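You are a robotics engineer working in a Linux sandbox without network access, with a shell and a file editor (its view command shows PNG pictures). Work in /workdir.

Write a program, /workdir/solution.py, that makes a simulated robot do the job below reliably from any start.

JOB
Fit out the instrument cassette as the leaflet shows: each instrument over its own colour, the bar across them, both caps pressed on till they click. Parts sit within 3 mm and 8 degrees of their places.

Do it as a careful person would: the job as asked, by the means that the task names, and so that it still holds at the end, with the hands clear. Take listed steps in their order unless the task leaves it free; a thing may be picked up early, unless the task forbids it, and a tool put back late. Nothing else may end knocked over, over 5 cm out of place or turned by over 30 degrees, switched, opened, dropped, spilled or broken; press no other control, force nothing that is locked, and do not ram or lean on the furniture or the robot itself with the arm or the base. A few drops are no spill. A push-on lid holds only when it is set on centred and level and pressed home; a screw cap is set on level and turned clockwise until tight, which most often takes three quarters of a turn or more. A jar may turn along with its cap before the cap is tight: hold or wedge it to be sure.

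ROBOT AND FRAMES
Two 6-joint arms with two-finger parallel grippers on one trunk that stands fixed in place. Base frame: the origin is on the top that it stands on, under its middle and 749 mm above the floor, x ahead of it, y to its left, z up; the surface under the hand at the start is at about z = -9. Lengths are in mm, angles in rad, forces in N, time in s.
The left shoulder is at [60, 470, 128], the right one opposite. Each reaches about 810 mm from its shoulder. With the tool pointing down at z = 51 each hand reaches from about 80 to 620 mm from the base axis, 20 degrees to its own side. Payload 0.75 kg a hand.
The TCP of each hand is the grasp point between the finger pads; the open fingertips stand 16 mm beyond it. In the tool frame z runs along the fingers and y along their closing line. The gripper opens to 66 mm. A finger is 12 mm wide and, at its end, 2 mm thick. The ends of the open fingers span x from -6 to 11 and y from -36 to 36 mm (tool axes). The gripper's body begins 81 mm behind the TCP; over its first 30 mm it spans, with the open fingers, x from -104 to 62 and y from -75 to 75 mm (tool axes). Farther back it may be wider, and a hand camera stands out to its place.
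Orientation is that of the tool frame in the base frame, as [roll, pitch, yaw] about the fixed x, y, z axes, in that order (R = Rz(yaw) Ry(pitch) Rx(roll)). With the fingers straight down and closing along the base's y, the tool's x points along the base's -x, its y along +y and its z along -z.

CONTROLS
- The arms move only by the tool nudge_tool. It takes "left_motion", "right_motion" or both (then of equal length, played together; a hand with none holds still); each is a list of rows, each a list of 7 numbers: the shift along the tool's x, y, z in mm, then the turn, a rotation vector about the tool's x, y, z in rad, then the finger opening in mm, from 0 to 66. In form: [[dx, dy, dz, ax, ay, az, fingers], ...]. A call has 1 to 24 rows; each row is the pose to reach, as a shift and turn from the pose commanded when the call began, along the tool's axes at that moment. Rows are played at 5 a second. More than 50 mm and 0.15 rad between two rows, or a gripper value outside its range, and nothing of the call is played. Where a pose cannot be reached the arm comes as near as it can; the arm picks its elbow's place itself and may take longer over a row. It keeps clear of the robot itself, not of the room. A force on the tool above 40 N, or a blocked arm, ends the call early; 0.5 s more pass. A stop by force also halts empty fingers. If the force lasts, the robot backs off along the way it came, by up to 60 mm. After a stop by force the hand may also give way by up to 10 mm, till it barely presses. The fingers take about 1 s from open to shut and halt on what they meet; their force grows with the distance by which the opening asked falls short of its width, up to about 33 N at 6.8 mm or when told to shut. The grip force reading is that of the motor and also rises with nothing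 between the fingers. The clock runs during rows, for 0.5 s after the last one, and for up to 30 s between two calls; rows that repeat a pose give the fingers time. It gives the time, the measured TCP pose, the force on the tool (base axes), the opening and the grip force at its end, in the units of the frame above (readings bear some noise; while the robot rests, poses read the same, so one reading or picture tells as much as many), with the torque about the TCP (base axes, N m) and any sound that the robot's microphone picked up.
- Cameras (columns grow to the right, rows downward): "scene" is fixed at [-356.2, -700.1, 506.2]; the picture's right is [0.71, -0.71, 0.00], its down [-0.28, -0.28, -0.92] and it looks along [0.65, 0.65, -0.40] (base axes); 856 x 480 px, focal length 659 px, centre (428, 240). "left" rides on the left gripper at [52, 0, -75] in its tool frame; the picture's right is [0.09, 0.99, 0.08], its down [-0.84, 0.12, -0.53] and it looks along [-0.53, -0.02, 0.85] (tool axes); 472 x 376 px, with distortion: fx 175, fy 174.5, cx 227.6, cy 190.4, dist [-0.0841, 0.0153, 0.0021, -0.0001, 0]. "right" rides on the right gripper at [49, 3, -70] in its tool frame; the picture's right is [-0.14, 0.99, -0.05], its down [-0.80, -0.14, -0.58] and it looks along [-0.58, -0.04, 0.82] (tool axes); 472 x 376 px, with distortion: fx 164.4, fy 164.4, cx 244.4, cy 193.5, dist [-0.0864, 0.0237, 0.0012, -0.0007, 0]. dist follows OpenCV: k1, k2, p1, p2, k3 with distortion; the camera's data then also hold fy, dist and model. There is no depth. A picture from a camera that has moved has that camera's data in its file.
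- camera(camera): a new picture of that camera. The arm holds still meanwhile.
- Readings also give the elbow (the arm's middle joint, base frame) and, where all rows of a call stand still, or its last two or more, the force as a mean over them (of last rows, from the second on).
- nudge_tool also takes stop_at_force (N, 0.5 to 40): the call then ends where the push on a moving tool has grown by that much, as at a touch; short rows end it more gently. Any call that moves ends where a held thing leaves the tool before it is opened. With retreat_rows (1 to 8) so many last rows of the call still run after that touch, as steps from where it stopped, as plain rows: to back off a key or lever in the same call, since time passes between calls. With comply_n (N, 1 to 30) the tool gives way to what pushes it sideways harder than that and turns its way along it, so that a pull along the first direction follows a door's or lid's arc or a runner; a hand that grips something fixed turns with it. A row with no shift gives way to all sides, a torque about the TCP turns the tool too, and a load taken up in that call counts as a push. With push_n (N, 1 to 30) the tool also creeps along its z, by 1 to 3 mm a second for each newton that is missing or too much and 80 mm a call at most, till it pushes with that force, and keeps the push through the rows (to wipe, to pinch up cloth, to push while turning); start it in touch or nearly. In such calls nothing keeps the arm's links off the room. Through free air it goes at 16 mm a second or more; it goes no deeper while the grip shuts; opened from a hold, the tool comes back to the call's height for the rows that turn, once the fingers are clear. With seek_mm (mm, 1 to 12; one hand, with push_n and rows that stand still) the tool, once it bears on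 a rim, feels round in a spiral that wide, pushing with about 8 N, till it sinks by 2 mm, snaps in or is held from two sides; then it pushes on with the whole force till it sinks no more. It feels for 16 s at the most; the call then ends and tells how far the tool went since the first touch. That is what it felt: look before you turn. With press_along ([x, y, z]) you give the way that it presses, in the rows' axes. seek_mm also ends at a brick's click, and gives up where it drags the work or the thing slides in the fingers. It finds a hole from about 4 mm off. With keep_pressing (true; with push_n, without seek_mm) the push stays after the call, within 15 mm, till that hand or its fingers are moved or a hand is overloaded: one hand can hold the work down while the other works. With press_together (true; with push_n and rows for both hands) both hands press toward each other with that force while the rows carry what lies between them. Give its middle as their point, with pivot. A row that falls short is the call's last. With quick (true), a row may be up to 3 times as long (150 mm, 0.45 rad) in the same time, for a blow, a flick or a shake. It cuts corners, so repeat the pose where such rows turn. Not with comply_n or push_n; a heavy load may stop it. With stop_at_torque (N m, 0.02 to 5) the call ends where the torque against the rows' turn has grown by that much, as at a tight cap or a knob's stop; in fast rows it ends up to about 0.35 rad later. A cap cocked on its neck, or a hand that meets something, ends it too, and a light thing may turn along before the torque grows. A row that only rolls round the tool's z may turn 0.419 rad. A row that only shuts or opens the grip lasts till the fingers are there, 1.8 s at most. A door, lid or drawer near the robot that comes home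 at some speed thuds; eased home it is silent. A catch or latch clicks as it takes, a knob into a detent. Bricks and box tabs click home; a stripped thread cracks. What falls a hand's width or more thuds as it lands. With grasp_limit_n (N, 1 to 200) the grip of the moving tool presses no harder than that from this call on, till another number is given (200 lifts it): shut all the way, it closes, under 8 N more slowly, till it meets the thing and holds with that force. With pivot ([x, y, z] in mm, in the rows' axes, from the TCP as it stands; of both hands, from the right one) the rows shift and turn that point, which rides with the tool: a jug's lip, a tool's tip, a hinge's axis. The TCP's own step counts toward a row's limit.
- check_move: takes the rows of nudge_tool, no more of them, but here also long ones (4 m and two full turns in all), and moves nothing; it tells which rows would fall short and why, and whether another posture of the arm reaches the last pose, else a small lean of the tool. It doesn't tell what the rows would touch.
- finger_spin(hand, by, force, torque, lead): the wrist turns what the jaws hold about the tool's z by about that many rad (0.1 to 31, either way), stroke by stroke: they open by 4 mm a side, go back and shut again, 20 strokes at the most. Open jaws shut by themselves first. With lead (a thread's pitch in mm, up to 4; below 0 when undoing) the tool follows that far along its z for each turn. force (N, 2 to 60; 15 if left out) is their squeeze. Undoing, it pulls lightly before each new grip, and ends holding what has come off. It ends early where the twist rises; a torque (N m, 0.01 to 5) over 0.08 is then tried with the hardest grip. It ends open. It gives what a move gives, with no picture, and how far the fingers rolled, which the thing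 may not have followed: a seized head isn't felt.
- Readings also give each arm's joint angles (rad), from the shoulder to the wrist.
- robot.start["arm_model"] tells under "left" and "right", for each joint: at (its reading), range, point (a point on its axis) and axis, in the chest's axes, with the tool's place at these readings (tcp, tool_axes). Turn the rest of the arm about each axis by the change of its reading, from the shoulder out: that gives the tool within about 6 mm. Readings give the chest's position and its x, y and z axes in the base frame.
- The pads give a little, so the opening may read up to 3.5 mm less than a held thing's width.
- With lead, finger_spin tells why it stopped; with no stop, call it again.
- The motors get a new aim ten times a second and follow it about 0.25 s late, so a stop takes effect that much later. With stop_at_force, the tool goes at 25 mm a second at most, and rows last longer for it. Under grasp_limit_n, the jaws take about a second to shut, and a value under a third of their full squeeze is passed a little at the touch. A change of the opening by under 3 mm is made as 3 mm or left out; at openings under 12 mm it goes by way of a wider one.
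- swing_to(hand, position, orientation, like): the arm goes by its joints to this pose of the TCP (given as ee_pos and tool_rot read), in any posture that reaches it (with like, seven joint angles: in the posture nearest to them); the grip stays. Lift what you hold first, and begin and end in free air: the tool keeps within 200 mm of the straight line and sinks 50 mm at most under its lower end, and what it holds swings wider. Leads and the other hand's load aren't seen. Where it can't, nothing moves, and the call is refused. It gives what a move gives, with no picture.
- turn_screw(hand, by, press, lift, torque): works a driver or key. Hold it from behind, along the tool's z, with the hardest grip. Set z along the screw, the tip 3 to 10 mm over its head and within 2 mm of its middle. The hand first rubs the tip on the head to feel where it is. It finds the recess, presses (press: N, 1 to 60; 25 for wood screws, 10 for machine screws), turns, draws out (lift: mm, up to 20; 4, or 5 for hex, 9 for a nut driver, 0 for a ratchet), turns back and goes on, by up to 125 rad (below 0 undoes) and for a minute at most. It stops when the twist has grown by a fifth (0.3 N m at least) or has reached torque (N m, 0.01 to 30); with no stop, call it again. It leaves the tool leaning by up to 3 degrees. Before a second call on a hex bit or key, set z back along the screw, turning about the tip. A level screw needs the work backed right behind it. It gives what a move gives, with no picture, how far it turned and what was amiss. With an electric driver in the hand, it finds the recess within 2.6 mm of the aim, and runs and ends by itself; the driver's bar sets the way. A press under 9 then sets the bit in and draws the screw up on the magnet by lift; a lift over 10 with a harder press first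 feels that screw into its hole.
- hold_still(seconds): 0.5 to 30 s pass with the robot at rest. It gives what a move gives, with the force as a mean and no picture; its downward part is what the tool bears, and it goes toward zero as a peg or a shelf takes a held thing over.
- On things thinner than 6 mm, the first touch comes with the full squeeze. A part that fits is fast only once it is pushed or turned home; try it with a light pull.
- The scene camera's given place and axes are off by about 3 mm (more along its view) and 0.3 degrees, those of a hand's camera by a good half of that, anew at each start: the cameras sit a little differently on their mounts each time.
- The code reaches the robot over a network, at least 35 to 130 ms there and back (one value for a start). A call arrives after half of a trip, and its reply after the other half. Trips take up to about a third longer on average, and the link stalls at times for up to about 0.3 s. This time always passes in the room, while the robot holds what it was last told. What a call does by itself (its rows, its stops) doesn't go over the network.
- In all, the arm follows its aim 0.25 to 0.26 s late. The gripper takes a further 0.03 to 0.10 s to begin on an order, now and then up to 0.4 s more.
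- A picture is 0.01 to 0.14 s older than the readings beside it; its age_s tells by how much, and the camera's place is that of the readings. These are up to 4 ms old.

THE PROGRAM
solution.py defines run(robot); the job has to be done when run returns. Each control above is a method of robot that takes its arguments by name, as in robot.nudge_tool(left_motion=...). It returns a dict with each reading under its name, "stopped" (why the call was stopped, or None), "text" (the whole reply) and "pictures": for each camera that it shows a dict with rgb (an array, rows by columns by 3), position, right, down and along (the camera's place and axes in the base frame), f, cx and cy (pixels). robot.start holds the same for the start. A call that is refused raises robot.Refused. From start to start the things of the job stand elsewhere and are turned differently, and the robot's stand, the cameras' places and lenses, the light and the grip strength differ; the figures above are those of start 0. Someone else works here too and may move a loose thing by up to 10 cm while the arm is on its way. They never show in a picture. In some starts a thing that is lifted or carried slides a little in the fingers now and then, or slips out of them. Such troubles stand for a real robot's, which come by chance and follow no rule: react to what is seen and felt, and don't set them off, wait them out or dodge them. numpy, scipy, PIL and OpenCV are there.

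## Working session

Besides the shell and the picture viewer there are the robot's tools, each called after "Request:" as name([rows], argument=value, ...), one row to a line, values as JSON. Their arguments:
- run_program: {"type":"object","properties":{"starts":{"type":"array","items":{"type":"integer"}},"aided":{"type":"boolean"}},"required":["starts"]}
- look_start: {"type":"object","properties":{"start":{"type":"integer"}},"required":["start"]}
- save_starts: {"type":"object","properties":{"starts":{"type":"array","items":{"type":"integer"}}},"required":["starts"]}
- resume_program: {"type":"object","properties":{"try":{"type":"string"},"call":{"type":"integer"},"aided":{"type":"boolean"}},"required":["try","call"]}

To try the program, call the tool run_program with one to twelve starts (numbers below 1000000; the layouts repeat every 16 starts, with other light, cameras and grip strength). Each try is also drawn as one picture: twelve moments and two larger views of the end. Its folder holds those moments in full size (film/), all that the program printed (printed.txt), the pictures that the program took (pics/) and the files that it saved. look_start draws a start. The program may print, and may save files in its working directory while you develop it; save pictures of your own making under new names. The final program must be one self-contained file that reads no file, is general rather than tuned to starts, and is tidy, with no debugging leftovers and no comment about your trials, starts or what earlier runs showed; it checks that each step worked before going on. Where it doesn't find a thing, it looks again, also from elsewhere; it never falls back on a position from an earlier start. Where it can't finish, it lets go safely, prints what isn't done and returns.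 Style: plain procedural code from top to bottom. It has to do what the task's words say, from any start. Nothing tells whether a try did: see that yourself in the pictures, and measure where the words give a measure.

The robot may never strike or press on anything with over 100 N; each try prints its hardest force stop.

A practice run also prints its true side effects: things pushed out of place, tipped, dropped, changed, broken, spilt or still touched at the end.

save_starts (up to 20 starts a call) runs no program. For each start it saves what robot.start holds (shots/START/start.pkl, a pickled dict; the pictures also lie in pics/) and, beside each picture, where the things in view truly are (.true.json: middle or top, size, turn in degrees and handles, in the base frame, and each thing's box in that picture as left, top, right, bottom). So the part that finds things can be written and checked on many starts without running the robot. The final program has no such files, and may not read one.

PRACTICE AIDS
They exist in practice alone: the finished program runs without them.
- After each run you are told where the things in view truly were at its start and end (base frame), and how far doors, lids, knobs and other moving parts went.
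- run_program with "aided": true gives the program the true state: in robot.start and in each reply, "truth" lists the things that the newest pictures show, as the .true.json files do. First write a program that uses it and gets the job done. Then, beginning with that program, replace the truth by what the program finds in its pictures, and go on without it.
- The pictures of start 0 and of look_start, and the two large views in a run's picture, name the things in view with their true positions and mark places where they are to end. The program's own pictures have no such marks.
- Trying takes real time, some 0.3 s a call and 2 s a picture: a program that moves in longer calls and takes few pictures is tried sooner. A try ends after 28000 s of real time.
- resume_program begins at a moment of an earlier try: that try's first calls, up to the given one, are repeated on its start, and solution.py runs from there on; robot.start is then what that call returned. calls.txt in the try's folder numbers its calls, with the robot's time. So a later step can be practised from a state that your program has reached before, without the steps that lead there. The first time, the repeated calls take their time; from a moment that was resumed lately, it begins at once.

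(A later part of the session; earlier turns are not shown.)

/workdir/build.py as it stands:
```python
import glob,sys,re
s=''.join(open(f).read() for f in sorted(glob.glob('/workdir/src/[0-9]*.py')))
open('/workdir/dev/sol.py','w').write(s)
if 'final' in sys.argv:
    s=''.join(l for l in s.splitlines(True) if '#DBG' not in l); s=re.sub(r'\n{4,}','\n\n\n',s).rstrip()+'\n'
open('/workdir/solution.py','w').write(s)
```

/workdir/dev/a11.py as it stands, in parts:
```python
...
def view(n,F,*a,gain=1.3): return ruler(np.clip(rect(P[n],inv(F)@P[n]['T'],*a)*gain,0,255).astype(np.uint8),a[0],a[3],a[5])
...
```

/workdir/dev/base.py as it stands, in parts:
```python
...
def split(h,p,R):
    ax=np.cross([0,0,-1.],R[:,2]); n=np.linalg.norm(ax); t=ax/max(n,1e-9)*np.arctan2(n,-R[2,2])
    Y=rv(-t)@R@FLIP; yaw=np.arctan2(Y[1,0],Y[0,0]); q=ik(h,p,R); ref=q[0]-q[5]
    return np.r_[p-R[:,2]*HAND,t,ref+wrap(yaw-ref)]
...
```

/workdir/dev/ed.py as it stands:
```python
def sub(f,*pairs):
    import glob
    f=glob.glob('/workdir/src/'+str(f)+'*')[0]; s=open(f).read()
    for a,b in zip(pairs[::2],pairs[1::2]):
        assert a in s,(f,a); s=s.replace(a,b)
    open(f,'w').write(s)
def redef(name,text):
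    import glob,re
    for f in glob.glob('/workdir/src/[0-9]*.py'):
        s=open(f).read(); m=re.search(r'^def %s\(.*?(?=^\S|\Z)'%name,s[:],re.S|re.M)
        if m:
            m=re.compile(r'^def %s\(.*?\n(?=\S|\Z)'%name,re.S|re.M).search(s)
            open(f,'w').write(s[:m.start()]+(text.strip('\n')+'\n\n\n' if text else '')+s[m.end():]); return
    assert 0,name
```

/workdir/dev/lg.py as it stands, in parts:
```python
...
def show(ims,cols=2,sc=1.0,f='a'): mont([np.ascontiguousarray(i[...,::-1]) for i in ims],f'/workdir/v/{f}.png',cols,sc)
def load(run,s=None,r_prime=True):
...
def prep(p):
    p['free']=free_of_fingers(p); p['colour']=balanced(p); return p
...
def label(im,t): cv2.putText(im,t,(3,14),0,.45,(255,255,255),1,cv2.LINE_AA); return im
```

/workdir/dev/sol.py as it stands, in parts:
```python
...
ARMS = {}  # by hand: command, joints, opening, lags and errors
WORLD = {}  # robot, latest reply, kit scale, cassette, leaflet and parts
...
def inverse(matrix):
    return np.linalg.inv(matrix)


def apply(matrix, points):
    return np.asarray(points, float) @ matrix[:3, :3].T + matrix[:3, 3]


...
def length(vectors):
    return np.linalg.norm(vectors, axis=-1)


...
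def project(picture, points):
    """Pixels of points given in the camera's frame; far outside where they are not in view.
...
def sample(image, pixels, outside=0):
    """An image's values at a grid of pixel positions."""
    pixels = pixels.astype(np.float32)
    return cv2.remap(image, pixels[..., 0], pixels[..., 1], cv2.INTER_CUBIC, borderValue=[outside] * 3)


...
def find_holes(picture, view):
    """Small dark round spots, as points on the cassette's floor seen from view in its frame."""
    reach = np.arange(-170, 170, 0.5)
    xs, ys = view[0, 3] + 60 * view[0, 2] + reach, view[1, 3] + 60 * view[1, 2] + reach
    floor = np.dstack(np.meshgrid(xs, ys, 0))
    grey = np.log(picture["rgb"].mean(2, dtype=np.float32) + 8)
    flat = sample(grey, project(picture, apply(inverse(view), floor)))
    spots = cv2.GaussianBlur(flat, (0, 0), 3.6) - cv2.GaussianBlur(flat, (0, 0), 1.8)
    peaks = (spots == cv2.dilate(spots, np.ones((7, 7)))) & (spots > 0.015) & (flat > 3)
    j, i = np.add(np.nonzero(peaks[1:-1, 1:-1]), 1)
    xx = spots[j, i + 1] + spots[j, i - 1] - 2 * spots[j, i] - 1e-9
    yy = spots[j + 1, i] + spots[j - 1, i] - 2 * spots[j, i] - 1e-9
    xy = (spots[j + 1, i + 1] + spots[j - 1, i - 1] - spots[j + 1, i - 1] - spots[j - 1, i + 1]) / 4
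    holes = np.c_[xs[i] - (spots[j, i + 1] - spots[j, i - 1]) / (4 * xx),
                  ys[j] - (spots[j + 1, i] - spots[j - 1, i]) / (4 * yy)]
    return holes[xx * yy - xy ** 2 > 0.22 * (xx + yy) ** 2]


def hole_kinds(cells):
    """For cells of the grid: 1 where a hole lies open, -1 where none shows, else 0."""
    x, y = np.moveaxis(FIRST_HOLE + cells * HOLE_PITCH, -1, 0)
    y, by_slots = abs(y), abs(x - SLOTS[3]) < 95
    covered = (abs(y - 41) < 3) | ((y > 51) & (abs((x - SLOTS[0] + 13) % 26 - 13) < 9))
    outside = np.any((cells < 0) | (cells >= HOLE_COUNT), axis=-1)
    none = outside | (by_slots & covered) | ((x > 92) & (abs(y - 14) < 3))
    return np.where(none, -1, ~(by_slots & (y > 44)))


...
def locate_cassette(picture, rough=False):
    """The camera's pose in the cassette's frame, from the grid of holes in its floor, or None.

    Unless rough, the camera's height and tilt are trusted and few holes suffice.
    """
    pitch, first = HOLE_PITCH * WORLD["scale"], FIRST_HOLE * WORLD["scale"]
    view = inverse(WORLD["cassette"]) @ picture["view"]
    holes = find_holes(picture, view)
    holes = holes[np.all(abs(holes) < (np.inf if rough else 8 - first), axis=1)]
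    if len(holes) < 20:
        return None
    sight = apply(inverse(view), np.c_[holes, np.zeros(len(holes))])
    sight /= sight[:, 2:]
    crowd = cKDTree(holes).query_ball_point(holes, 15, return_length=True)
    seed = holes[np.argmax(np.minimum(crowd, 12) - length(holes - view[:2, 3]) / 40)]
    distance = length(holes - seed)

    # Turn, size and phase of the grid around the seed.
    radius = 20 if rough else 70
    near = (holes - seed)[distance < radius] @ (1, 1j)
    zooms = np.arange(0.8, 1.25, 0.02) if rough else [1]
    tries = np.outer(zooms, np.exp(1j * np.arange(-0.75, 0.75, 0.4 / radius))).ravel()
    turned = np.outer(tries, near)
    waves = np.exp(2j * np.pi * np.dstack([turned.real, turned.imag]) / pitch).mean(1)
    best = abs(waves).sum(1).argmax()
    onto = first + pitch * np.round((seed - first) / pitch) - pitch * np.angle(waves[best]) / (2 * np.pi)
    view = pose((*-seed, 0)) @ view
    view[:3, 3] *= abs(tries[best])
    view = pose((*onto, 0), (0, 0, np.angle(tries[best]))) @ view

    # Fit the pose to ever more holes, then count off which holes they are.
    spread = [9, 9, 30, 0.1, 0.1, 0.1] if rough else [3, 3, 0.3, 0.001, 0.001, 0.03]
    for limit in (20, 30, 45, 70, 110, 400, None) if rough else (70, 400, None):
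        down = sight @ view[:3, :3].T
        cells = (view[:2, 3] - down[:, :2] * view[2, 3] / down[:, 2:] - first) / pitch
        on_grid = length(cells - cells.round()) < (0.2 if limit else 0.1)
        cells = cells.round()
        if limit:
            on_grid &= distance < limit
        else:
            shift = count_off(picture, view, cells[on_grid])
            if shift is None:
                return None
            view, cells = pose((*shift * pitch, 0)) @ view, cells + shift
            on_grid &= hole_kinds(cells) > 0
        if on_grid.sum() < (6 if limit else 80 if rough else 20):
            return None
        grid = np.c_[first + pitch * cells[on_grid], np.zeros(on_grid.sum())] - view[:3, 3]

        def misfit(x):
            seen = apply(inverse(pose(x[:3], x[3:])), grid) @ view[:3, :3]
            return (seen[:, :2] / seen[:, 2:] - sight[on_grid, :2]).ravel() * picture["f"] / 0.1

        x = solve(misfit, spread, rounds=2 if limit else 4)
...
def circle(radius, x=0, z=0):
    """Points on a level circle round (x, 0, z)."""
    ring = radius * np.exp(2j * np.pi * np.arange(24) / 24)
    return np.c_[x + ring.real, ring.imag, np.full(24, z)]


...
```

```bash
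cd /workdir && cp dev/solution_054_final.py solution.py; sed -n '/==== cap/,$p' runs/055_start158/notes.txt | cut -c1-190; sed -n '/==== red/,/==== disp/p' runs/055_start151/notes.txt | grep -E "====|plan|hop|down|check" | cut -c1-130; grep -c "no cassette" runs/05[35]*/notes.txt runs/04[78]*/notes.txt
```

```text
600 ==== cap
610 over 141 [-0.26 -0.37 -0.01] 0.76
610 plan left 1.41 [ 3.62 -6.28 19.62] [-0.23  0.39 -0.89] [-0.45  0.77  0.45]
613 near 142 [-0.31 -0.41  0.01] 0.94
614 settle 1 [-0.19 -0.54  0.29]
615 settle 1 [-0.39 -0.46  0.61]
617 grip 18.8 19.06 [-0.16  0.63  1.15]
619 held 143 [0. 0. 0. 0. 0. 0.] 0. 0.
619 travel [17.56  6.13 -2.  ] -1 [579. 394.  81.] [396. 228.  85.]
629 held 144 [0. 0. 0. 0. 0. 0.] 0. 0.
629 no cassette 144
630 held 145 [0. 0. 0. 0. 0. 0.] 0. 0.
630 no cassette 145
631 held 146 [0. 0. 0. 0. 0. 0.] 0. 0.
631 no cassette 146
633 held 147 [0. 0. 0. 0. 0. 0.] 0. 0.
633 no cassette 147
633 SETBACK the cassette is not where it was
633 ==== cap
634 travel [ 7.52  1.57 -2.  ] -1 [397. 258. 112.] [579. 393.  80.]
651 travel [15.68 10.77 -3.84] -1 [577. 400.  80.] [352. 157. 124.]
658 cassette 148 (array([0, 0]), array([-32.,  -3.]), 166) [np.int64(126)] [ 0.19  0.6  -0.19] [-5.76  0.11 -0.21]
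658 travel [22.01 21.35  0.28 -3.56] -4 [351. 157. 124.] [610. 461. 104.]
666 travel [34.24 29.42 -4.49] -4 [610. 460. 104.] [525. 310.  90.]
680 travel [ 2.39 -2.4 ] -3 [504. 410. 105.] [605. 463. 104.]
684 lies 149 [580.54 386.62  -0.29] [-0. -0.  1.] 0.86
684 travel [ 8.08  3.27 -7.  ] -37 [604. 462. 103.] [554. 437.  86.]
700 over 153 [-0.33 -0.16 -0.  ] 0.77
700 plan left 1.41 [ 7.25  0.   19.62] [-0.45  0.   -0.89] [-0.89  0.    0.45]
703 near 154 [-0.34  0.01 -0.01] 0.81
704 settle 1 [ 0.44 -0.12  0.44]
705 settle 1 [0.16 0.07 0.95]
707 grip 18.8 19.06 [ 0.55  0.01 -0.11]
709 held 155 [0. 0. 0. 0. 0. 0.] 0. 0.
709 travel [19.9 -2. ] -1 [578. 392.  80.] [397. 228.  86.]
718 held 156 [0. 0. 0. 0. 0. 0.] 0. 0.
718 no cassette 156
719 held 157 [0. 0. 0. 0. 0. 0.] 0. 0.
719 cassette 157 (array([0, 0]), array([-2.,  4.]), 46) [np.int64(38)] [ 0.07 -0.25  0.26] [ 2.17 -4.34  1.18]
720 held 158 [0. 0. 0. 0. 0. 0.] 0. 0.
720 cassette 158 (array([0, 0]), array([1., 9.]), 51) [np.int64(41)] [ 0.05 -0.13 -0.26] [-1.34  5.5  -1.02]
722 hop 0 [0. 0.] [-0.19  0.25  2.43 -0.19  0.26  2.51] [ 0.6 -2.5  5.8]
723 down [-0.31  0.23  0.39 -0.31  0.3   0.35] [ 3.2 -2.1  9.5]
724 press 6 [-0.07 -0.04 -0.41] [ 3.5 -5.  15. ] [0. 0.]
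726 press 9 [ 0.3  -0.34 -1.56] [-0.5 -2.2 14.2] [0.05 0.02]
727 press 12 [ 0.24 -0.53 -2.44] [ 0.8 -3.7 18.4] [-0.16  0.26]
730 heard snap
730 press 15 [ 0.15 -0.17 -3.81] [ 0. -4. 22.] [-0.32  0.64]
735 ==== cap
739 over 159 [0.52 0.1  0.  ] 0.95
739 plan left 1.63 [-2.34  1.35 19.62] [ 0.15 -0.08 -0.99] [ 0.85 -0.49  0.17]
742 near 160 [ 0.13  0.02 -0.01] 0.76
743 settle 1 [-0.05 -0.24  1.16]
744 settle 1 [ 0.37 -0.86  0.66]
746 grip 18.3 19.06 [ 0.59  0.77 -0.33]
748 held 161 [0. 0. 0. 0. 0. 0.] 0. 0.
757 held 162 [0. 0. 0. 0. 0. 0.] 0. 0.
757 cassette 162 (array([0, 0]), array([-5., 12.]), 154) [np.int64(140)] [-0.15  0.3  -0.14] [-2.49 -1.87 -0.79]
759 held 163 [0. 0. 0. 0. 0. 0.] 0. 0.
759 cassette 163 (array([0, 0]), array([-7., 12.]), 156) [np.int64(145)] [-0.02  0.06  0.15] [ 0.83  0.89 -0.19]
760 hop 0 [0. 0.] [ 0.64 -0.53  1.44  0.64 -0.66  1.46] [ 2.3 -2.9  5.5]
761 down [ 1.06 -0.41  0.43  1.06 -0.42  0.56] [  9.3 -10.6  12.5]
762 heard snap
762 press 6 [-0.1   0.12 -0.72] [ 1.2 -1.8 12.8] [0. 0.]
774 cpu 42.04
269 ==== red
277 plan left 1.68 [ 0.   -1.2  13.41] [ 0.    0.15 -0.99] [-1.  0.  0.]
294 hop 0 [0. 0.] [-0.15  0.31  1.51 -0.15  0.29  1.16] [ 3.6 -3.4  7.6]
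295 down [0.09 0.5  1.57 0.09 0.53 1.32] [0.1 1.3 7.2]
305 check 64 [ 0.63  0.08  0.54  0.    6.9  -4.63] 0.8
305 ==== orange
309 plan left 0.68 [ 0.   0.  13.5] [ 0.  0. -1.] [-1.  0.  0.]
326 hop 0 [0. 0.] [-0.48  0.06  2.6  -0.48 -0.05  2.35] [ 4.  -2.1  8.1]
327 down [ 0.42 -0.33  1.75  0.42 -0.13  1.89] [ 0.  -1.9 10.1]
337 check 72 [ 0.22 -0.33  0.77 -0.    3.54  0.72] 0.85
337 ==== yellow
340 plan left 0.68 [ 0.   0.  13.5] [ 0.  0. -1.] [ 1. -0.  0.]
362 hop 0 [0. 0.] [ 1.64 -0.69  2.21  1.63  0.49  1.69] [ 0.3 -0.7  7.7]
363 down [ 1.54 -0.32  1.26  1.53 -0.09  1.93] [ 13.4 -11.1  -0.7]
367 hop 1 [-0.65  0.04] [-0.43  0.14  1.66 -0.43 -0.18  1.42] [ 3.1 -3.1  6.2]
368 down [-0.03 -0.22  1.46 -0.03 -0.06  1.36] [ 3.4 -4.1  9. ]
378 check 81 [-0.05 -0.94  0.83 -0.   -4.76  3.41] 0.8
378 ==== green
382 plan left 0.68 [ 0.   0.  13.5] [ 0.  0. -1.] [-1.  0.  0.]
402 hop 0 [0. 0.] [-0.56  0.11  2.71 -0.56  0.49  2.18] [ 2.1 -0.1  5.2]
403 down [-0.06  0.1   1.09 -0.06  0.13  1.01] [ 6.8 -5.2 10.4]
413 check 89 [ 0.25 -0.31  0.19 -0.    2.95 -5.48] 0.76
413 ==== blue
417 plan left 0.68 [ 0.   0.  13.5] [ 0.  0. -1.] [-1.  0.  0.]
435 hop 0 [0. 0.] [-0.33 -1.1   3.97 -0.33 -1.1   3.79] [ 3.5 -3.3  6.1]
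436 down [-0.06 -1.01  2.32 -0.06 -1.06  2.19] [ 1.4 -4.4  9. ]
446 check 97 [ 0.26 -1.14  0.22 -0.    3.41  0.46] 0.78
446 ==== purple
449 plan left 0.68 [ 0.   0.  13.5] [ 0.  0. -1.] [-1.  0.  0.]
466 hop 0 [0. 0.] [-1.04 -0.05  2.81 -1.04 -0.08  2.47] [ 2.9 -3.6  5.3]
467 down [-0.71 -0.66  2.18 -0.71 -0.9   1.91] [ 1.2 -2.1  9.2]
472 hop 1 [0.42 0.03] [0.32 1.11 2.37 0.32 0.67 2.19] [1.  0.6 6.1]
473 down [ 0.95 -0.02  0.96  0.95 -0.09  1.17] [ 3.7 -4.  10. ]
477 hop 2 [ 0.29 -0.33] [ 0.73 -0.55  2.81  0.73 -0.88  2.51] [ 2.4 -2.1  4.4]
479 down [0.71 0.33 1.08 0.71 0.07 1.06] [ 11.4 -12.7  -3. ]
489 check 108 [ 0.89  0.54  0.22 -0.    4.94 -0.32] 0.8
489 ==== black
493 plan left 1.65 [ 0.    1.2  13.41] [ 0.   -0.15 -0.99] [-1.  0.  0.]
512 hop 0 [0. 0.] [-0.07  1.3   4.16 -0.07  1.37  4.12] [ 2.5 -4.7  5. ]
513 down [-0.06  0.66  1.64 -0.06  0.65  1.48] [-5.8  7.1  2.8]
523 check 116 [-0.29  0.83 -0.1   0.   15.74 -9.16] 0.59
523 ==== dispenser
runs/053_start146/notes.txt:0
runs/053_start147/notes.txt:0
runs/053_start153/notes.txt:0
runs/053_start156/notes.txt:0
runs/053_start157/notes.txt:0
runs/053_start159/notes.txt:0
runs/055_start151/notes.txt:5
runs/055_start158/notes.txt:8
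runs/047_start120/notes.txt:0
runs/047_start129/notes.txt:0
runs/047_start130/notes.txt:0
runs/047_start145/notes.txt:1
runs/047_start161/notes.txt:0
runs/048_start119/notes.txt:0
runs/048_start121/notes.txt:0
runs/048_start122/notes.txt:0
runs/048_start123/notes.txt:2
runs/048_start124/notes.txt:0
runs/048_start125/notes.txt:0
runs/048_start126/notes.txt:7
runs/048_start127/notes.txt:4
runs/048_start128/notes.txt:0
runs/048_start131/notes.txt:3
runs/048_start133/notes.txt:0
runs/048_start177/notes.txt:3
```

```bash
cd /workdir/dev && mkdir -p ../v && cat > t7.py <<'E'
from lg import *
L,P=load(55,158)
show([label(P[i]['rgb'].copy(),str(i)) for i in (144,145,146,147,156,157)],3)
E
python3 t7.py; cd ..; grep -B1 "no cassette" runs/055_start151/notes.txt runs/048_start12[367]/notes.txt runs/048_start131/notes.txt runs/048_start177/notes.txt runs/055_start158/notes.txt | cut -c1-110 | grep -v '^--' | head -90
```

```text
runs/055_start151/notes.txt-40 cal 8 (array([0, 0]), array([-23.,  -3.]), 191) 148 1.03 -1.74
runs/055_start151/notes.txt:49 no cassette 9
runs/055_start151/notes.txt:51 no cassette 10
runs/055_start151/notes.txt:54 no cassette 11
runs/055_start151/notes.txt:57 no cassette 12
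runs/055_start151/notes.txt-206 held 43 [-0.26  0.08 -0.2   1.9  -3.73  1.43] 0.9 0.92
runs/055_start151/notes.txt:206 no cassette 43
runs/048_start123/notes.txt-664 held 140 [ -0.     0.    -0.95 -18.3    6.19   6.71] 0.76 0.82
runs/048_start123/notes.txt:664 no cassette 140
runs/048_start123/notes.txt-667 held 142 [ -0.    -0.07  -0.94 -23.7    6.01   7.25] 0.75 0.77
runs/048_start123/notes.txt:667 no cassette 142
runs/048_start126/notes.txt-38 cal 8 (array([0, 0]), array([-33.,  -9.]), 268) 210 0.98 -0.23
runs/048_start126/notes.txt:48 no cassette 9
runs/048_start126/notes.txt:49 no cassette 10
runs/048_start126/notes.txt:52 no cassette 11
runs/048_start126/notes.txt:54 no cassette 12
runs/048_start126/notes.txt:57 no cassette 13
runs/048_start126/notes.txt-706 held 155 [0. 0. 0. 0. 0. 0.] 0. 0.
runs/048_start126/notes.txt:706 no cassette 155
runs/048_start126/notes.txt-713 held 156 [0. 0. 0. 0. 0. 0.] 0. 0.
runs/048_start126/notes.txt:713 no cassette 156
runs/048_start127/notes.txt-610 held 133 [-0.   -0.05 -1.63 15.98  7.05 -4.85] 0.8 0.8
runs/048_start127/notes.txt:610 no cassette 133
runs/048_start127/notes.txt-611 held 134 [-0.    0.03 -0.67  7.46  3.35 -0.79] 0.84 0.86
runs/048_start127/notes.txt:611 no cassette 134
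runs/048_start127/notes.txt-615 held 136 [-0.   -0.11  0.01 15.47 -1.82 -4.91] 0.81 0.8
runs/048_start127/notes.txt:615 no cassette 136
runs/048_start127/notes.txt-618 changed
runs/048_start127/notes.txt:618 no cassette 137
runs/048_start131/notes.txt:11 no cassette 0
runs/048_start131/notes.txt:13 no cassette 1
runs/048_start131/notes.txt-18 cal 3 (array([ 0, -1]), array([-27.,   2.]), 460) 380 1.01 -6.09
runs/048_start131/notes.txt:22 no cassette 4
runs/048_start177/notes.txt-589 held 128 [-0.13  0.11 -0.11 -4.16 -2.82 -0.  ] 0.55 0.56
runs/048_start177/notes.txt:589 no cassette 128
runs/048_start177/notes.txt-670 held 142 [0. 0. 0. 0. 0. 0.] 0. 0.
runs/048_start177/notes.txt:670 no cassette 142
runs/048_start177/notes.txt-671 held 143 [0. 0. 0. 0. 0. 0.] 0. 0.
runs/048_start177/notes.txt:671 no cassette 143
runs/055_start158/notes.txt-585 held 135 [ -0.     0.14  -1.17 -23.62   4.09  14.15] 0.68 0.7
runs/055_start158/notes.txt:585 no cassette 135
runs/055_start158/notes.txt-588 held 137 [ -0.     0.    -0.57  12.52   8.82 -10.81] 0.67 0.73
runs/055_start158/notes.txt:588 no cassette 137
runs/055_start158/notes.txt-591 held 138 [  0.    -0.27  -2.22  41.63   9.98 -34.38] 0.52 0.53
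runs/055_start158/notes.txt:591 no cassette 138
runs/055_start158/notes.txt-629 held 144 [0. 0. 0. 0. 0. 0.] 0. 0.
runs/055_start158/notes.txt:629 no cassette 144
runs/055_start158/notes.txt-630 held 145 [0. 0. 0. 0. 0. 0.] 0. 0.
runs/055_start158/notes.txt:630 no cassette 145
runs/055_start158/notes.txt-631 held 146 [0. 0. 0. 0. 0. 0.] 0. 0.
runs/055_start158/notes.txt:631 no cassette 146
runs/055_start158/notes.txt-633 held 147 [0. 0. 0. 0. 0. 0.] 0. 0.
runs/055_start158/notes.txt:633 no cassette 147
runs/055_start158/notes.txt-718 held 156 [0. 0. 0. 0. 0. 0.] 0. 0.
runs/055_start158/notes.txt:718 no cassette 156
```

View /workdir/v/a.png

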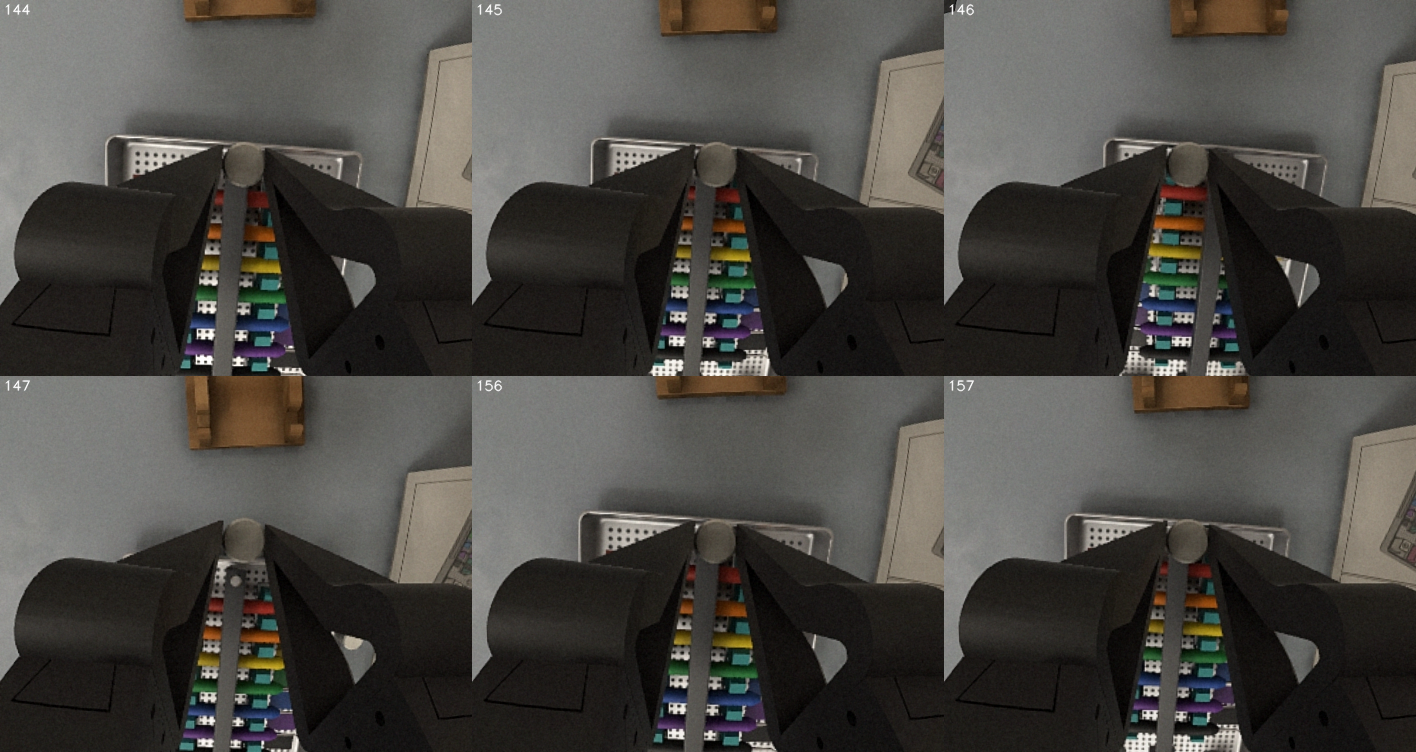

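```bash
cd /workdir/dev && cat > t8.py <<'E'
from lg import *
import inspect
src=inspect.getsource(sol.locate_cassette).replace('''        if on_grid.sum() < (6''','''        TR.append((limit,int(on_grid.sum())))
        if on_grid.sum() < (6''').replace("    # Fit the pose to ever","    TR.append(('n',len(holes),'seed',seed.round().tolist(),'near',len(near),'wave',abs(waves[best]).round(2).tolist(),'ang',round(float(np.angle(tries[best])),3)))\n    # Fit the pose to ever")
sol.TR=TR=[]; exec(src,sol.__dict__)
ims=[]
for run,s,ids in ((55,158,(135,136,137,138,144,145,146,156,157)),(48,127,(133,134,135,136,137)),(48,123,(140,142)),(48,126,(155,156)),(48,177,(128,142,143)),(55,151,(43,))):
    try: L,P=load(run,s)
    except Exception as e: print(run,s,e); continue
    for p in P[35:max(ids)+1]:
        TR.clear(); p.pop('votes',None)
        if p['id'] not in ids and not (p['id']>min(ids)-25 and p['view'][2,3]<175): continue
        v=sol.locate_cassette(p)
        if v is not None: WORLD['cassette']=p['view']@inverse(v)
        if p['id'] in ids:
            print(s,p['id'],v is not None,TR,p.get('votes'))
            if v is None and s!=158 or p['id'] in (135,138): ims.append(label(p['rgb'].copy(),'%d %d'%(s,p['id'])))
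show(ims[:12],4,0.75)
E
timeout 550 python3 t8.py
```

```text
158 135 False [('n', 150, 'seed', [8.0, 1.0], 'near', 91, 'wave', [0.23, 0.12], 'ang', -0.001), (70, 24), (400, 33), (None, 11)] (array([0, 0]), array([-26., -16.]), 19)
158 136 True [('n', 153, 'seed', [-8.0, 20.0], 'near', 104, 'wave', [0.23, 0.26], 'ang', -0.001), (70, 32), (400, 52), (None, 22)] (array([0, 0]), array([-29., -16.]), 35)
158 137 False [('n', 121, 'seed', [30.0, -13.0], 'near', 68, 'wave', [0.2, 0.23], 'ang', 0.227), (70, 15), (400, 18), (None, 5)] (array([2, 0]), array([-4., -1.]), 6)
158 138 False [('n', 114, 'seed', [63.0, 61.0], 'near', 28, 'wave', [0.39, 0.6], 'ang', 0.016), (70, 16), (400, 42), (None, 19)] (array([0, 0]), array([-18.,  -5.]), 27)
158 144 False [('n', 267, 'seed', [-115.0, -30.0], 'near', 95, 'wave', [0.24, 0.22], 'ang', 0.09), (70, 24), (400, 47)] (array([1, 0]), array([5., 5.]), 19)
158 145 False [('n', 239, 'seed', [-107.0, -32.0], 'near', 104, 'wave', [0.14, 0.2], 'ang', 0.01), (70, 31), (400, 57), (None, 19)] (array([0, 0]), array([-2.,  4.]), 27)
158 146 False [('n', 212, 'seed', [-113.0, 17.0], 'near', 98, 'wave', [0.17, 0.14], 'ang', -0.093), (70, 20), (400, 40)] (array([ 1, -2]), array([-2., -1.]), 13)
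158 156 False [('n', 234, 'seed', [-118.0, -18.0], 'near', 103, 'wave', [0.29, 0.1], 'ang', 0.199), (70, 27), (400, 47)] (array([0, 0]), array([-0.,  2.]), 17)
158 157 False [('n', 241, 'seed', [-103.0, -33.0], 'near', 104, 'wave', [0.18, 0.2], 'ang', 0.039), (70, 22), (400, 38)] (array([3, 4]), array([1., 2.]), 14)
48 127 [Errno 2] No such file or directory: '/workdir/runs/048_start127/log.pkl'
48 123 [Errno 2] No such file or directory: '/workdir/runs/048_start123/log.pkl'
48 126 [Errno 2] No such file or directory: '/workdir/runs/048_start126/log.pkl'
48 177 [Errno 2] No such file or directory: '/workdir/runs/048_start177/log.pkl'
151 43 False [('n', 517, 'seed', [1.0, 62.0], 'near', 101, 'wave', [0.12, 0.19], 'ang', -0.681), (70, 20), (400, 66)] (array([ 1, -7]), array([5., 6.]), 17)
```

View /workdir/v/a.png

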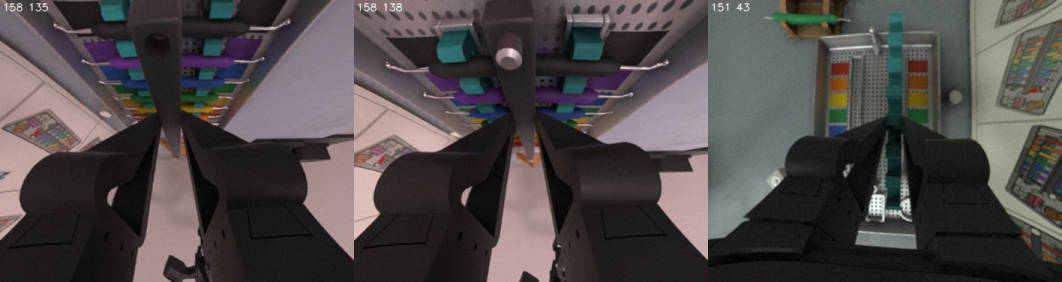

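```bash
cd /workdir && ls -la runs/*/log.pkl | awk '{print $5,$9}' | sed 's/runs.//;s/.log.pkl//' | tr '\n' ' ' | cut -c1-3500; cd dev; cat > t9.py <<'E'
from lg import *
import inspect
base=sol.find_holes
def masked(mode):
    def f(picture,view):
        h=base(picture,view)
        if not len(h): return h
        px=project(picture,apply(inverse(view),np.c_[h,np.zeros(len(h))]))[None]
        if mode=='B': k=sample(picture['free'],px)[0]>0.5
        else:
            l=cv2.GaussianBlur(picture['colour'].min(2),(0,0),3); k=sample(l,px)[0]>float(mode[1:])
        return h[k]
    return f
V={'A':base,'B':masked('B'),'C0.3':masked('C0.3'),'C0.45':masked('C0.45')}
run,s=int(sys.argv[1]),int(sys.argv[2])
L,P=load(run,s)
ids=[int(e[2].split()[-1] if e[2].startswith('no') else e[2].split()[1]) for e in L if e[0]=='note' and (e[2].startswith('cassette') or e[2].startswith('no cassette'))]
ok={k:0 for k in V}; n=0; cnt={k:[] for k in V}
for i in list(range(0,22))+[i for i in ids if i>30]:
    p=prep(P[i]); r={}; c={}
    for k,f in V.items():
        sol.find_holes=f; p.pop('fit',None); r[k]=locate_cassette(p,i<22); c[k]=int(p.get('fit',[0])[0]); ok[k]+=r[k] is not None
    n+=1; good=[v for v in r.values() if v is not None]
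    if good and i>=22: WORLD['cassette']=p['view']@inverse(good[0])
    dev=max([length(v[:3,3]-good[0][:3,3]) for v in good],default=0)
    if len(good)<len(V) or dev>0.5 or min(c.values())<30: print(s,i,c,'dev %.2f'%dev)
print(s,n,ok)
E
(timeout 550 python3 t9.py 55 151 > /tmp/a.txt &  timeout 550 python3 t9.py 55 158 > /tmp/b.txt; wait); echo; cat /tmp/a.txt /tmp/b.txt
```

```text
10961821 003_start0 18158651 006_start0 13585429 008_start2 20778029 008_start4 20251026 008_start5 9770154 009_start0 20217487 009_start2 9770009 009_start4 21964560 009_start7 19530699 010_start0 15772452 011_start0 19529332 012_start1 19521556 012_start10 20062950 012_start11 19523416 012_start12 19524855 012_start14 19524744 012_start3 19523077 012_start4 19523580 012_start9 25043855 013_start0 3021252 017_start3 44 027_start17 24989753 028_start17 10484287 029_start17 4361871 030_start17 6592512 031_start17 2213161 036_start67 44 040_start100 38827221 041_start100 30620841 042_start100 38894275 045_start86 29206393 049_start109 30340795 049_start122 29224037 049_start51 30294155 049_start61 29206161 049_start75 89642792 055_start151 88496480 055_start158 

151 9 {'A': 0, 'B': 0, 'C0.3': 0, 'C0.45': 0} dev 0.00
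151 10 {'A': 0, 'B': 0, 'C0.3': 0, 'C0.45': 0} dev 0.00
151 11 {'A': 0, 'B': 0, 'C0.3': 0, 'C0.45': 0} dev 0.00
151 12 {'A': 0, 'B': 0, 'C0.3': 0, 'C0.45': 0} dev 0.00
151 43 {'A': 0, 'B': 151, 'C0.3': 175, 'C0.45': 174} dev 0.08
151 70 {'A': 100, 'B': 99, 'C0.3': 86, 'C0.45': 79} dev 0.64
151 87 {'A': 102, 'B': 101, 'C0.3': 78, 'C0.45': 75} dev 0.51
151 135 {'A': 29, 'B': 41, 'C0.3': 44, 'C0.45': 39} dev 1.87
151 148 {'A': 61, 'B': 63, 'C0.3': 57, 'C0.45': 49} dev 0.56
151 71 {'A': 66, 'B': 67, 'C0.3': 67, 'C0.45': 67}
158 18 {'A': 0, 'B': 0, 'C0.3': 0, 'C0.45': 0} dev 0.00
158 19 {'A': 0, 'B': 0, 'C0.3': 0, 'C0.45': 0} dev 0.00
158 20 {'A': 0, 'B': 0, 'C0.3': 0, 'C0.45': 0} dev 0.00
158 21 {'A': 0, 'B': 0, 'C0.3': 0, 'C0.45': 0} dev 0.00
158 135 {'A': 0, 'B': 0, 'C0.3': 0, 'C0.45': 0} dev 0.00
158 136 {'A': 22, 'B': 22, 'C0.3': 0, 'C0.45': 0} dev 0.00
158 137 {'A': 0, 'B': 0, 'C0.3': 0, 'C0.45': 0} dev 0.00
158 138 {'A': 0, 'B': 0, 'C0.3': 0, 'C0.45': 0} dev 0.00
158 144 {'A': 0, 'B': 24, 'C0.3': 32, 'C0.45': 32} dev 0.36
158 145 {'A': 0, 'B': 28, 'C0.3': 30, 'C0.45': 30} dev 0.91
158 146 {'A': 0, 'B': 27, 'C0.3': 27, 'C0.45': 27} dev 0.37
158 147 {'A': 23, 'B': 28, 'C0.3': 34, 'C0.45': 30} dev 1.79
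158 156 {'A': 0, 'B': 0, 'C0.3': 0, 'C0.45': 33} dev 0.00
158 157 {'A': 21, 'B': 29, 'C0.3': 37, 'C0.45': 31} dev 1.04
158 158 {'A': 43, 'B': 32, 'C0.3': 37, 'C0.45': 40} dev 0.54
158 72 {'A': 61, 'B': 64, 'C0.3': 63, 'C0.45': 64}
```

```bash
cd /workdir/dev && cat > t10.py <<'E'
from lg import *
import inspect
src=inspect.getsource(sol.locate_cassette).replace('''        if on_grid.sum() < (6''','''        TR.append((limit,int(on_grid.sum())))
        if on_grid.sum() < (6''').replace("    # Fit the pose to ever","    TR.append(('n',len(holes),'seed',seed.round().tolist(),'near',len(near),'wave',abs(waves[best]).round(2).tolist(),'ang',round(float(np.angle(tries[best])),3),round(float(abs(tries[best])),2))); HH[:]=[project(picture,sight),distance.argmin()]\n    # Fit the pose to ever")
sol.TR=TR=[]; sol.HH=HH=[]; exec(src,sol.__dict__)
L,P=load(55,151); ims=[]
for i in (8,9,10,11,12,13):
    p=prep(P[i]); TR.clear(); v=sol.locate_cassette(p,True); print(i,v is not None,TR,p.get('votes'))
    im=p['rgb'].copy()
    for a in HH[0]: cv2.circle(im,tuple(np.int32(a.round())),0,(255,255,0),-1)
    cv2.circle(im,tuple(np.int32(HH[0][HH[1]])),6,(255,0,0),1)
    ims.append(label(im,str(i)))
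show(ims,3)
E
python3 t10.py
```

```text
8 True [('n', 259, 'seed', [-59.0, 16.0], 'near', 20, 'wave', [1.0, 0.99], 'ang', -0.01, 1.0), (20, 20), (30, 41), (45, 79), (70, 145), (110, 192), (400, 207), (None, 148)] (array([0, 0]), array([-18.,  -2.]), 192)
9 False [('n', 497, 'seed', [81.0, -96.0], 'near', 15, 'wave', [0.47, 0.46], 'ang', -0.25, 1.02), (20, 7), (30, 9), (45, 12), (70, 16), (110, 37), (400, 80)] (array([-7, 13]), array([14., 16.]), 25)
10 False [('n', 420, 'seed', [196.0, -71.0], 'near', 15, 'wave', [0.4, 0.38], 'ang', -0.43, 1.24), (20, 6), (30, 8), (45, 9), (70, 13), (110, 35), (400, 62)] (array([-25,   8]), array([20., 20.]), 25)
11 False [('n', 591, 'seed', [39.0, -115.0], 'near', 16, 'wave', [0.36, 0.57], 'ang', -0.35, 1.12), (20, 9), (30, 11), (45, 16), (70, 26), (110, 43), (400, 82)] (array([-5, 11]), array([13., 13.]), 24)
12 False [('n', 386, 'seed', [128.0, -155.0], 'near', 14, 'wave', [0.38, 0.57], 'ang', -0.31, 1.04), (20, 6), (30, 8), (45, 10), (70, 20), (110, 35), (400, 50)] (array([-15,  18]), array([14., 14.]), 20)
13 True [('n', 591, 'seed', [120.0, -46.0], 'near', 17, 'wave', [0.98, 0.99], 'ang', -0.07, 1.02), (20, 17), (30, 32), (45, 60), (70, 109), (110, 218), (400, 293), (None, 223)] (array([ 0, -1]), array([-26.,   3.]), 245)
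```

View /workdir/v/a.png

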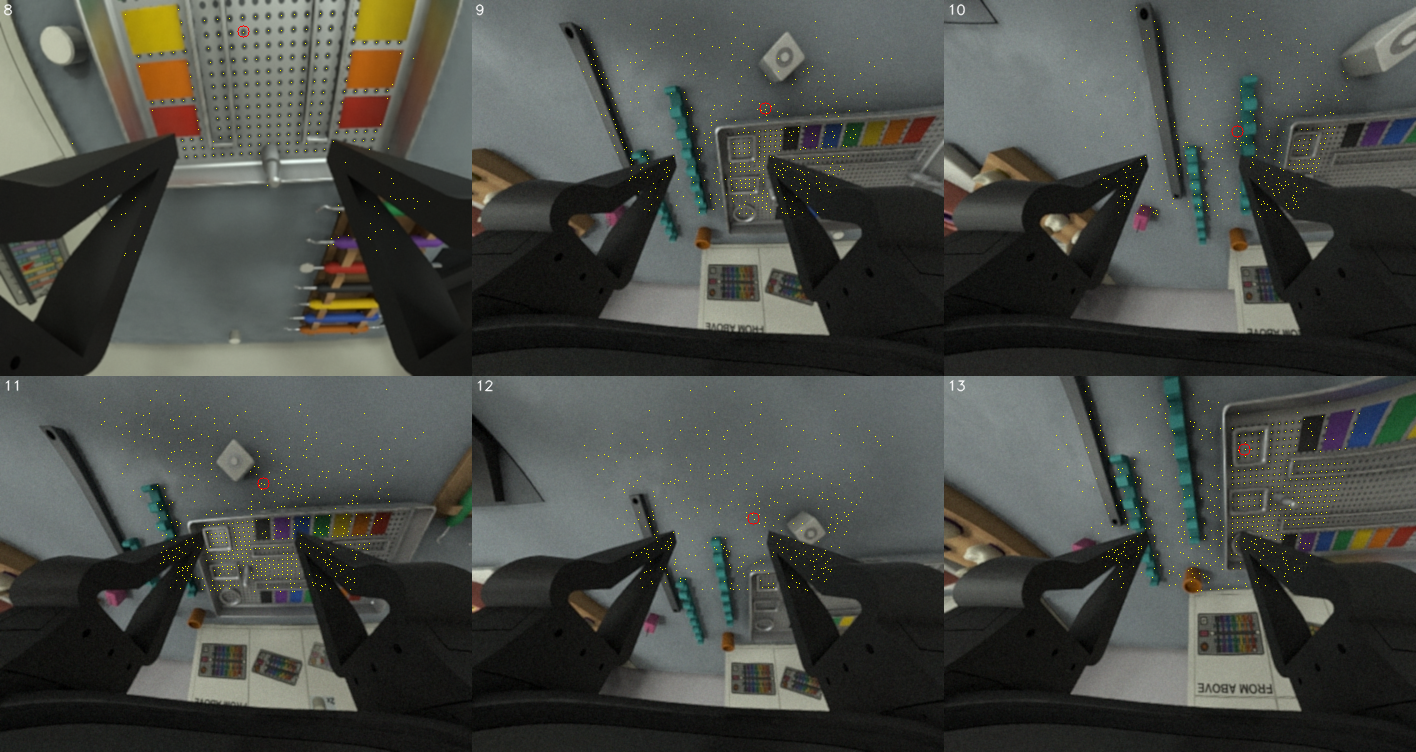

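```bash
cd /workdir && cp dev/sol.py dev/sol_old.py && python3 - <<'E'
import sys; sys.path.insert(0,'/workdir/dev')
from ed import *
sub('40','''    floor = np.dstack(np.meshgrid(xs, ys, 0))
    grey = np.log(picture["rgb"].mean(2, dtype=np.float32) + 8)
    flat = sample(grey, project(picture, apply(inverse(view), floor)))
''','''    pixels = project(picture, apply(inverse(view), np.dstack(np.meshgrid(xs, ys, 0))))
    flat = sample(np.log(picture["rgb"].mean(2, dtype=np.float32) + 8), pixels)
''','''(spots > 0.015) & (flat > 3)''','''(spots > 0.015) & (sample(picture["free"], pixels) > 0.5)''',
'''def hole_kinds(cells):''','''def in_rows(holes):
    """Those spots that form an even row with two neighbours, as holes do and the picture's grain does not."""
    tree = cKDTree(holes)
    nearest = tree.query(holes, 5)[1]
    middle, rank = np.nonzero(tree.query(2 * holes[:, None] - holes[nearest[:, 1:]])[0] < 0.6)
    return holes[np.union1d(middle, nearest[middle, rank + 1])]


def hole_kinds(cells):''',
'''    if len(holes) < 20:
        return None
    sight =''','''    regular = in_rows(holes) if len(holes) >= 20 else []
    if len(regular) < 6:
        return None
    holes = regular if rough else holes
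    sight =''',
'''    crowd = cKDTree(holes).query_ball_point(holes, 15, return_length=True)
    seed = holes[np.argmax(np.minimum(crowd, 12) - length(holes - view[:2, 3]) / 40)]
''','''    crowd = cKDTree(regular).query_ball_point(regular, 15, return_length=True)
    seed = regular[np.argmax(np.minimum(crowd, 12) - length(regular - view[:2, 3]) / 40)]
''','''    near = (holes - seed)[distance < radius] @ (1, 1j)''','''    near = (regular - seed)[length(regular - seed) < radius] @ (1, 1j)''')
E
python3 build.py; cp dev/solution_054_final.py solution.py; cd dev; cat > t11.py <<'E'
from lg import *
import sol_old
sol_old.WORLD=WORLD; sol_old.ARMS=ARMS
V={'old':sol_old.locate_cassette,'new':sol.locate_cassette}
rng=np.random.default_rng(0)
def noisy(p,s):
    if not s: return p
    n=cv2.GaussianBlur(rng.normal(size=p['rgb'].shape[:2]),(0,0),0.5)[...,None]*1.5*s
    return dict(p,rgb=np.clip(p['rgb']+n*np.sqrt((p['rgb']+20.)/120),0,255).astype(np.uint8))
T={}
for a in sys.argv[1:]:
    run,s=map(int,a.split('_')); L,P=load(run,s)
    N=[e[2].split() for e in L if e[0]=='note']
    ids=[int(w[-1] if w[0]=='no' else w[1]) for w in N if w and (w[0] in('cassette','cal') or w[:2]==['no','cassette'])]
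    last=max(int(w[1]) for w in N if w and w[0]=='cal')
    for i in ids:
        p=prep(P[i]); ref=None
        for lv in (0,3):
            q=noisy(p,lv); r={}; c={}
            for k,f in V.items():
                q.pop('fit',None); r[k]=f(q,i<=last); c[k]=int(q.get('fit',[0])[0])
            if not lv: ref=r['new'] if r['new'] is not None else r['old']
            d={k:round(float(length(v[:3,3]-ref[:3,3])),1) for k,v in r.items() if v is not None and ref is not None}
            for k in V: T.setdefault((i<=last,lv,k),[]).append((r[k] is not None,d.get(k,0)>1.5))
            if not lv and (len(d)==1 or max(d.values(),default=0)>0.7) or d.get('new',0)>1.5: print(a,i,lv,c,d)
        if ref is not None and i>last: WORLD['cassette']=p['view']@inverse(ref)
for k in sorted(T): print(k,len(T[k]),np.sum(T[k],0))
E
(timeout 570 python3 t11.py 55_151 49_109 49_122 49_51 45_86 > /tmp/a.txt 2>&1 &  timeout 570 python3 t11.py 55_158 49_61 49_75 41_100 > /tmp/b.txt 2>&1; wait); echo; cat /tmp/a.txt /tmp/b.txt
```

```text
55_151 9 0 {'old': 0, 'new': 84} {'new': 0.0}
55_151 11 0 {'old': 0, 'new': 103} {'new': 0.0}
55_151 43 0 {'old': 0, 'new': 151} {'new': 0.0}
55_151 44 0 {'old': 100, 'new': 138} {'old': 1.5, 'new': 0.0}
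55_151 135 0 {'old': 30, 'new': 44} {'old': 1.7, 'new': 0.0}
(False, 0, 'new') 77 [77  0]
(False, 0, 'old') 77 [76  1]
(False, 3, 'new') 77 [77  0]
(False, 3, 'old') 77 [76  0]
(True, 0, 'new') 94 [92  0]
(True, 0, 'old') 94 [90  0]
(True, 3, 'new') 94 [89  0]
(True, 3, 'old') 94 [83  1]
55_158 138 0 {'old': 0, 'new': 24} {'new': 0.0}
55_158 144 0 {'old': 0, 'new': 34} {'new': 0.0}
55_158 145 0 {'old': 0, 'new': 36} {'new': 0.0}
55_158 146 0 {'old': 0, 'new': 38} {'new': 0.0}
55_158 147 0 {'old': 0, 'new': 36} {'new': 0.0}
55_158 156 0 {'old': 0, 'new': 30} {'new': 0.0}
55_158 157 0 {'old': 0, 'new': 38} {'new': 0.0}
55_158 158 0 {'old': 37, 'new': 36} {'old': 0.8, 'new': 0.0}
(False, 0, 'new') 69 [67  0]
(False, 0, 'old') 69 [60  0]
(False, 3, 'new') 69 [65  0]
(False, 3, 'old') 69 [61  0]
(True, 0, 'new') 72 [72  0]
(True, 0, 'old') 72 [72  0]
(True, 3, 'new') 72 [72  0]
(True, 3, 'old') 72 [66  0]
```

```bash
cd /workdir/dev; sed -i 's/for lv in (0,3)/for lv in (0,6)/; s/return dict(p,rgb=np.clip(p\[.rgb.\]+n/return dict(p,rgb=np.clip(cv2.GaussianBlur(p["rgb"],(0,0),0.6)+n/' t11.py; (timeout 570 python3 t11.py 55_151 12_1 12_3 12_4 12_9 45_86 > /tmp/a.txt 2>&1 &  timeout 570 python3 t11.py 55_158 12_10 12_11 12_12 12_14 41_100 > /tmp/b.txt 2>&1; wait); echo; cat /tmp/a.txt /tmp/b.txt
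```

```text
55_151 9 0 {'old': 0, 'new': 84} {'new': 0.0}
55_151 11 0 {'old': 0, 'new': 103} {'new': 0.0}
55_151 43 0 {'old': 0, 'new': 151} {'new': 0.0}
55_151 44 0 {'old': 100, 'new': 138} {'old': 1.5, 'new': 0.0}
55_151 135 0 {'old': 30, 'new': 44} {'old': 1.7, 'new': 0.0}
(False, 0, 'new') 56 [56  0]
(False, 0, 'old') 56 [55  1]
(False, 6, 'new') 56 [55  0]
(False, 6, 'old') 56 [53  0]
(True, 0, 'new') 112 [110   0]
(True, 0, 'old') 112 [108   0]
(True, 6, 'new') 112 [101   0]
(True, 6, 'old') 112 [78  1]
55_158 138 0 {'old': 0, 'new': 24} {'new': 0.0}
55_158 144 0 {'old': 0, 'new': 34} {'new': 0.0}
55_158 145 0 {'old': 0, 'new': 36} {'new': 0.0}
55_158 146 0 {'old': 0, 'new': 38} {'new': 0.0}
55_158 147 0 {'old': 0, 'new': 36} {'new': 0.0}
55_158 156 0 {'old': 0, 'new': 30} {'new': 0.0}
55_158 157 0 {'old': 0, 'new': 38} {'new': 0.0}
55_158 158 0 {'old': 37, 'new': 36} {'old': 0.8, 'new': 0.0}
12_11 3 0 {'old': 0, 'new': 326} {'new': 0.0}
(False, 0, 'new') 55 [53  0]
(False, 0, 'old') 55 [46  0]
(False, 6, 'new') 55 [50  0]
(False, 6, 'old') 55 [47  1]
(True, 0, 'new') 109 [109   0]
(True, 0, 'old') 109 [108   0]
(True, 6, 'new') 109 [101   0]
(True, 6, 'old') 109 [78  0]
```

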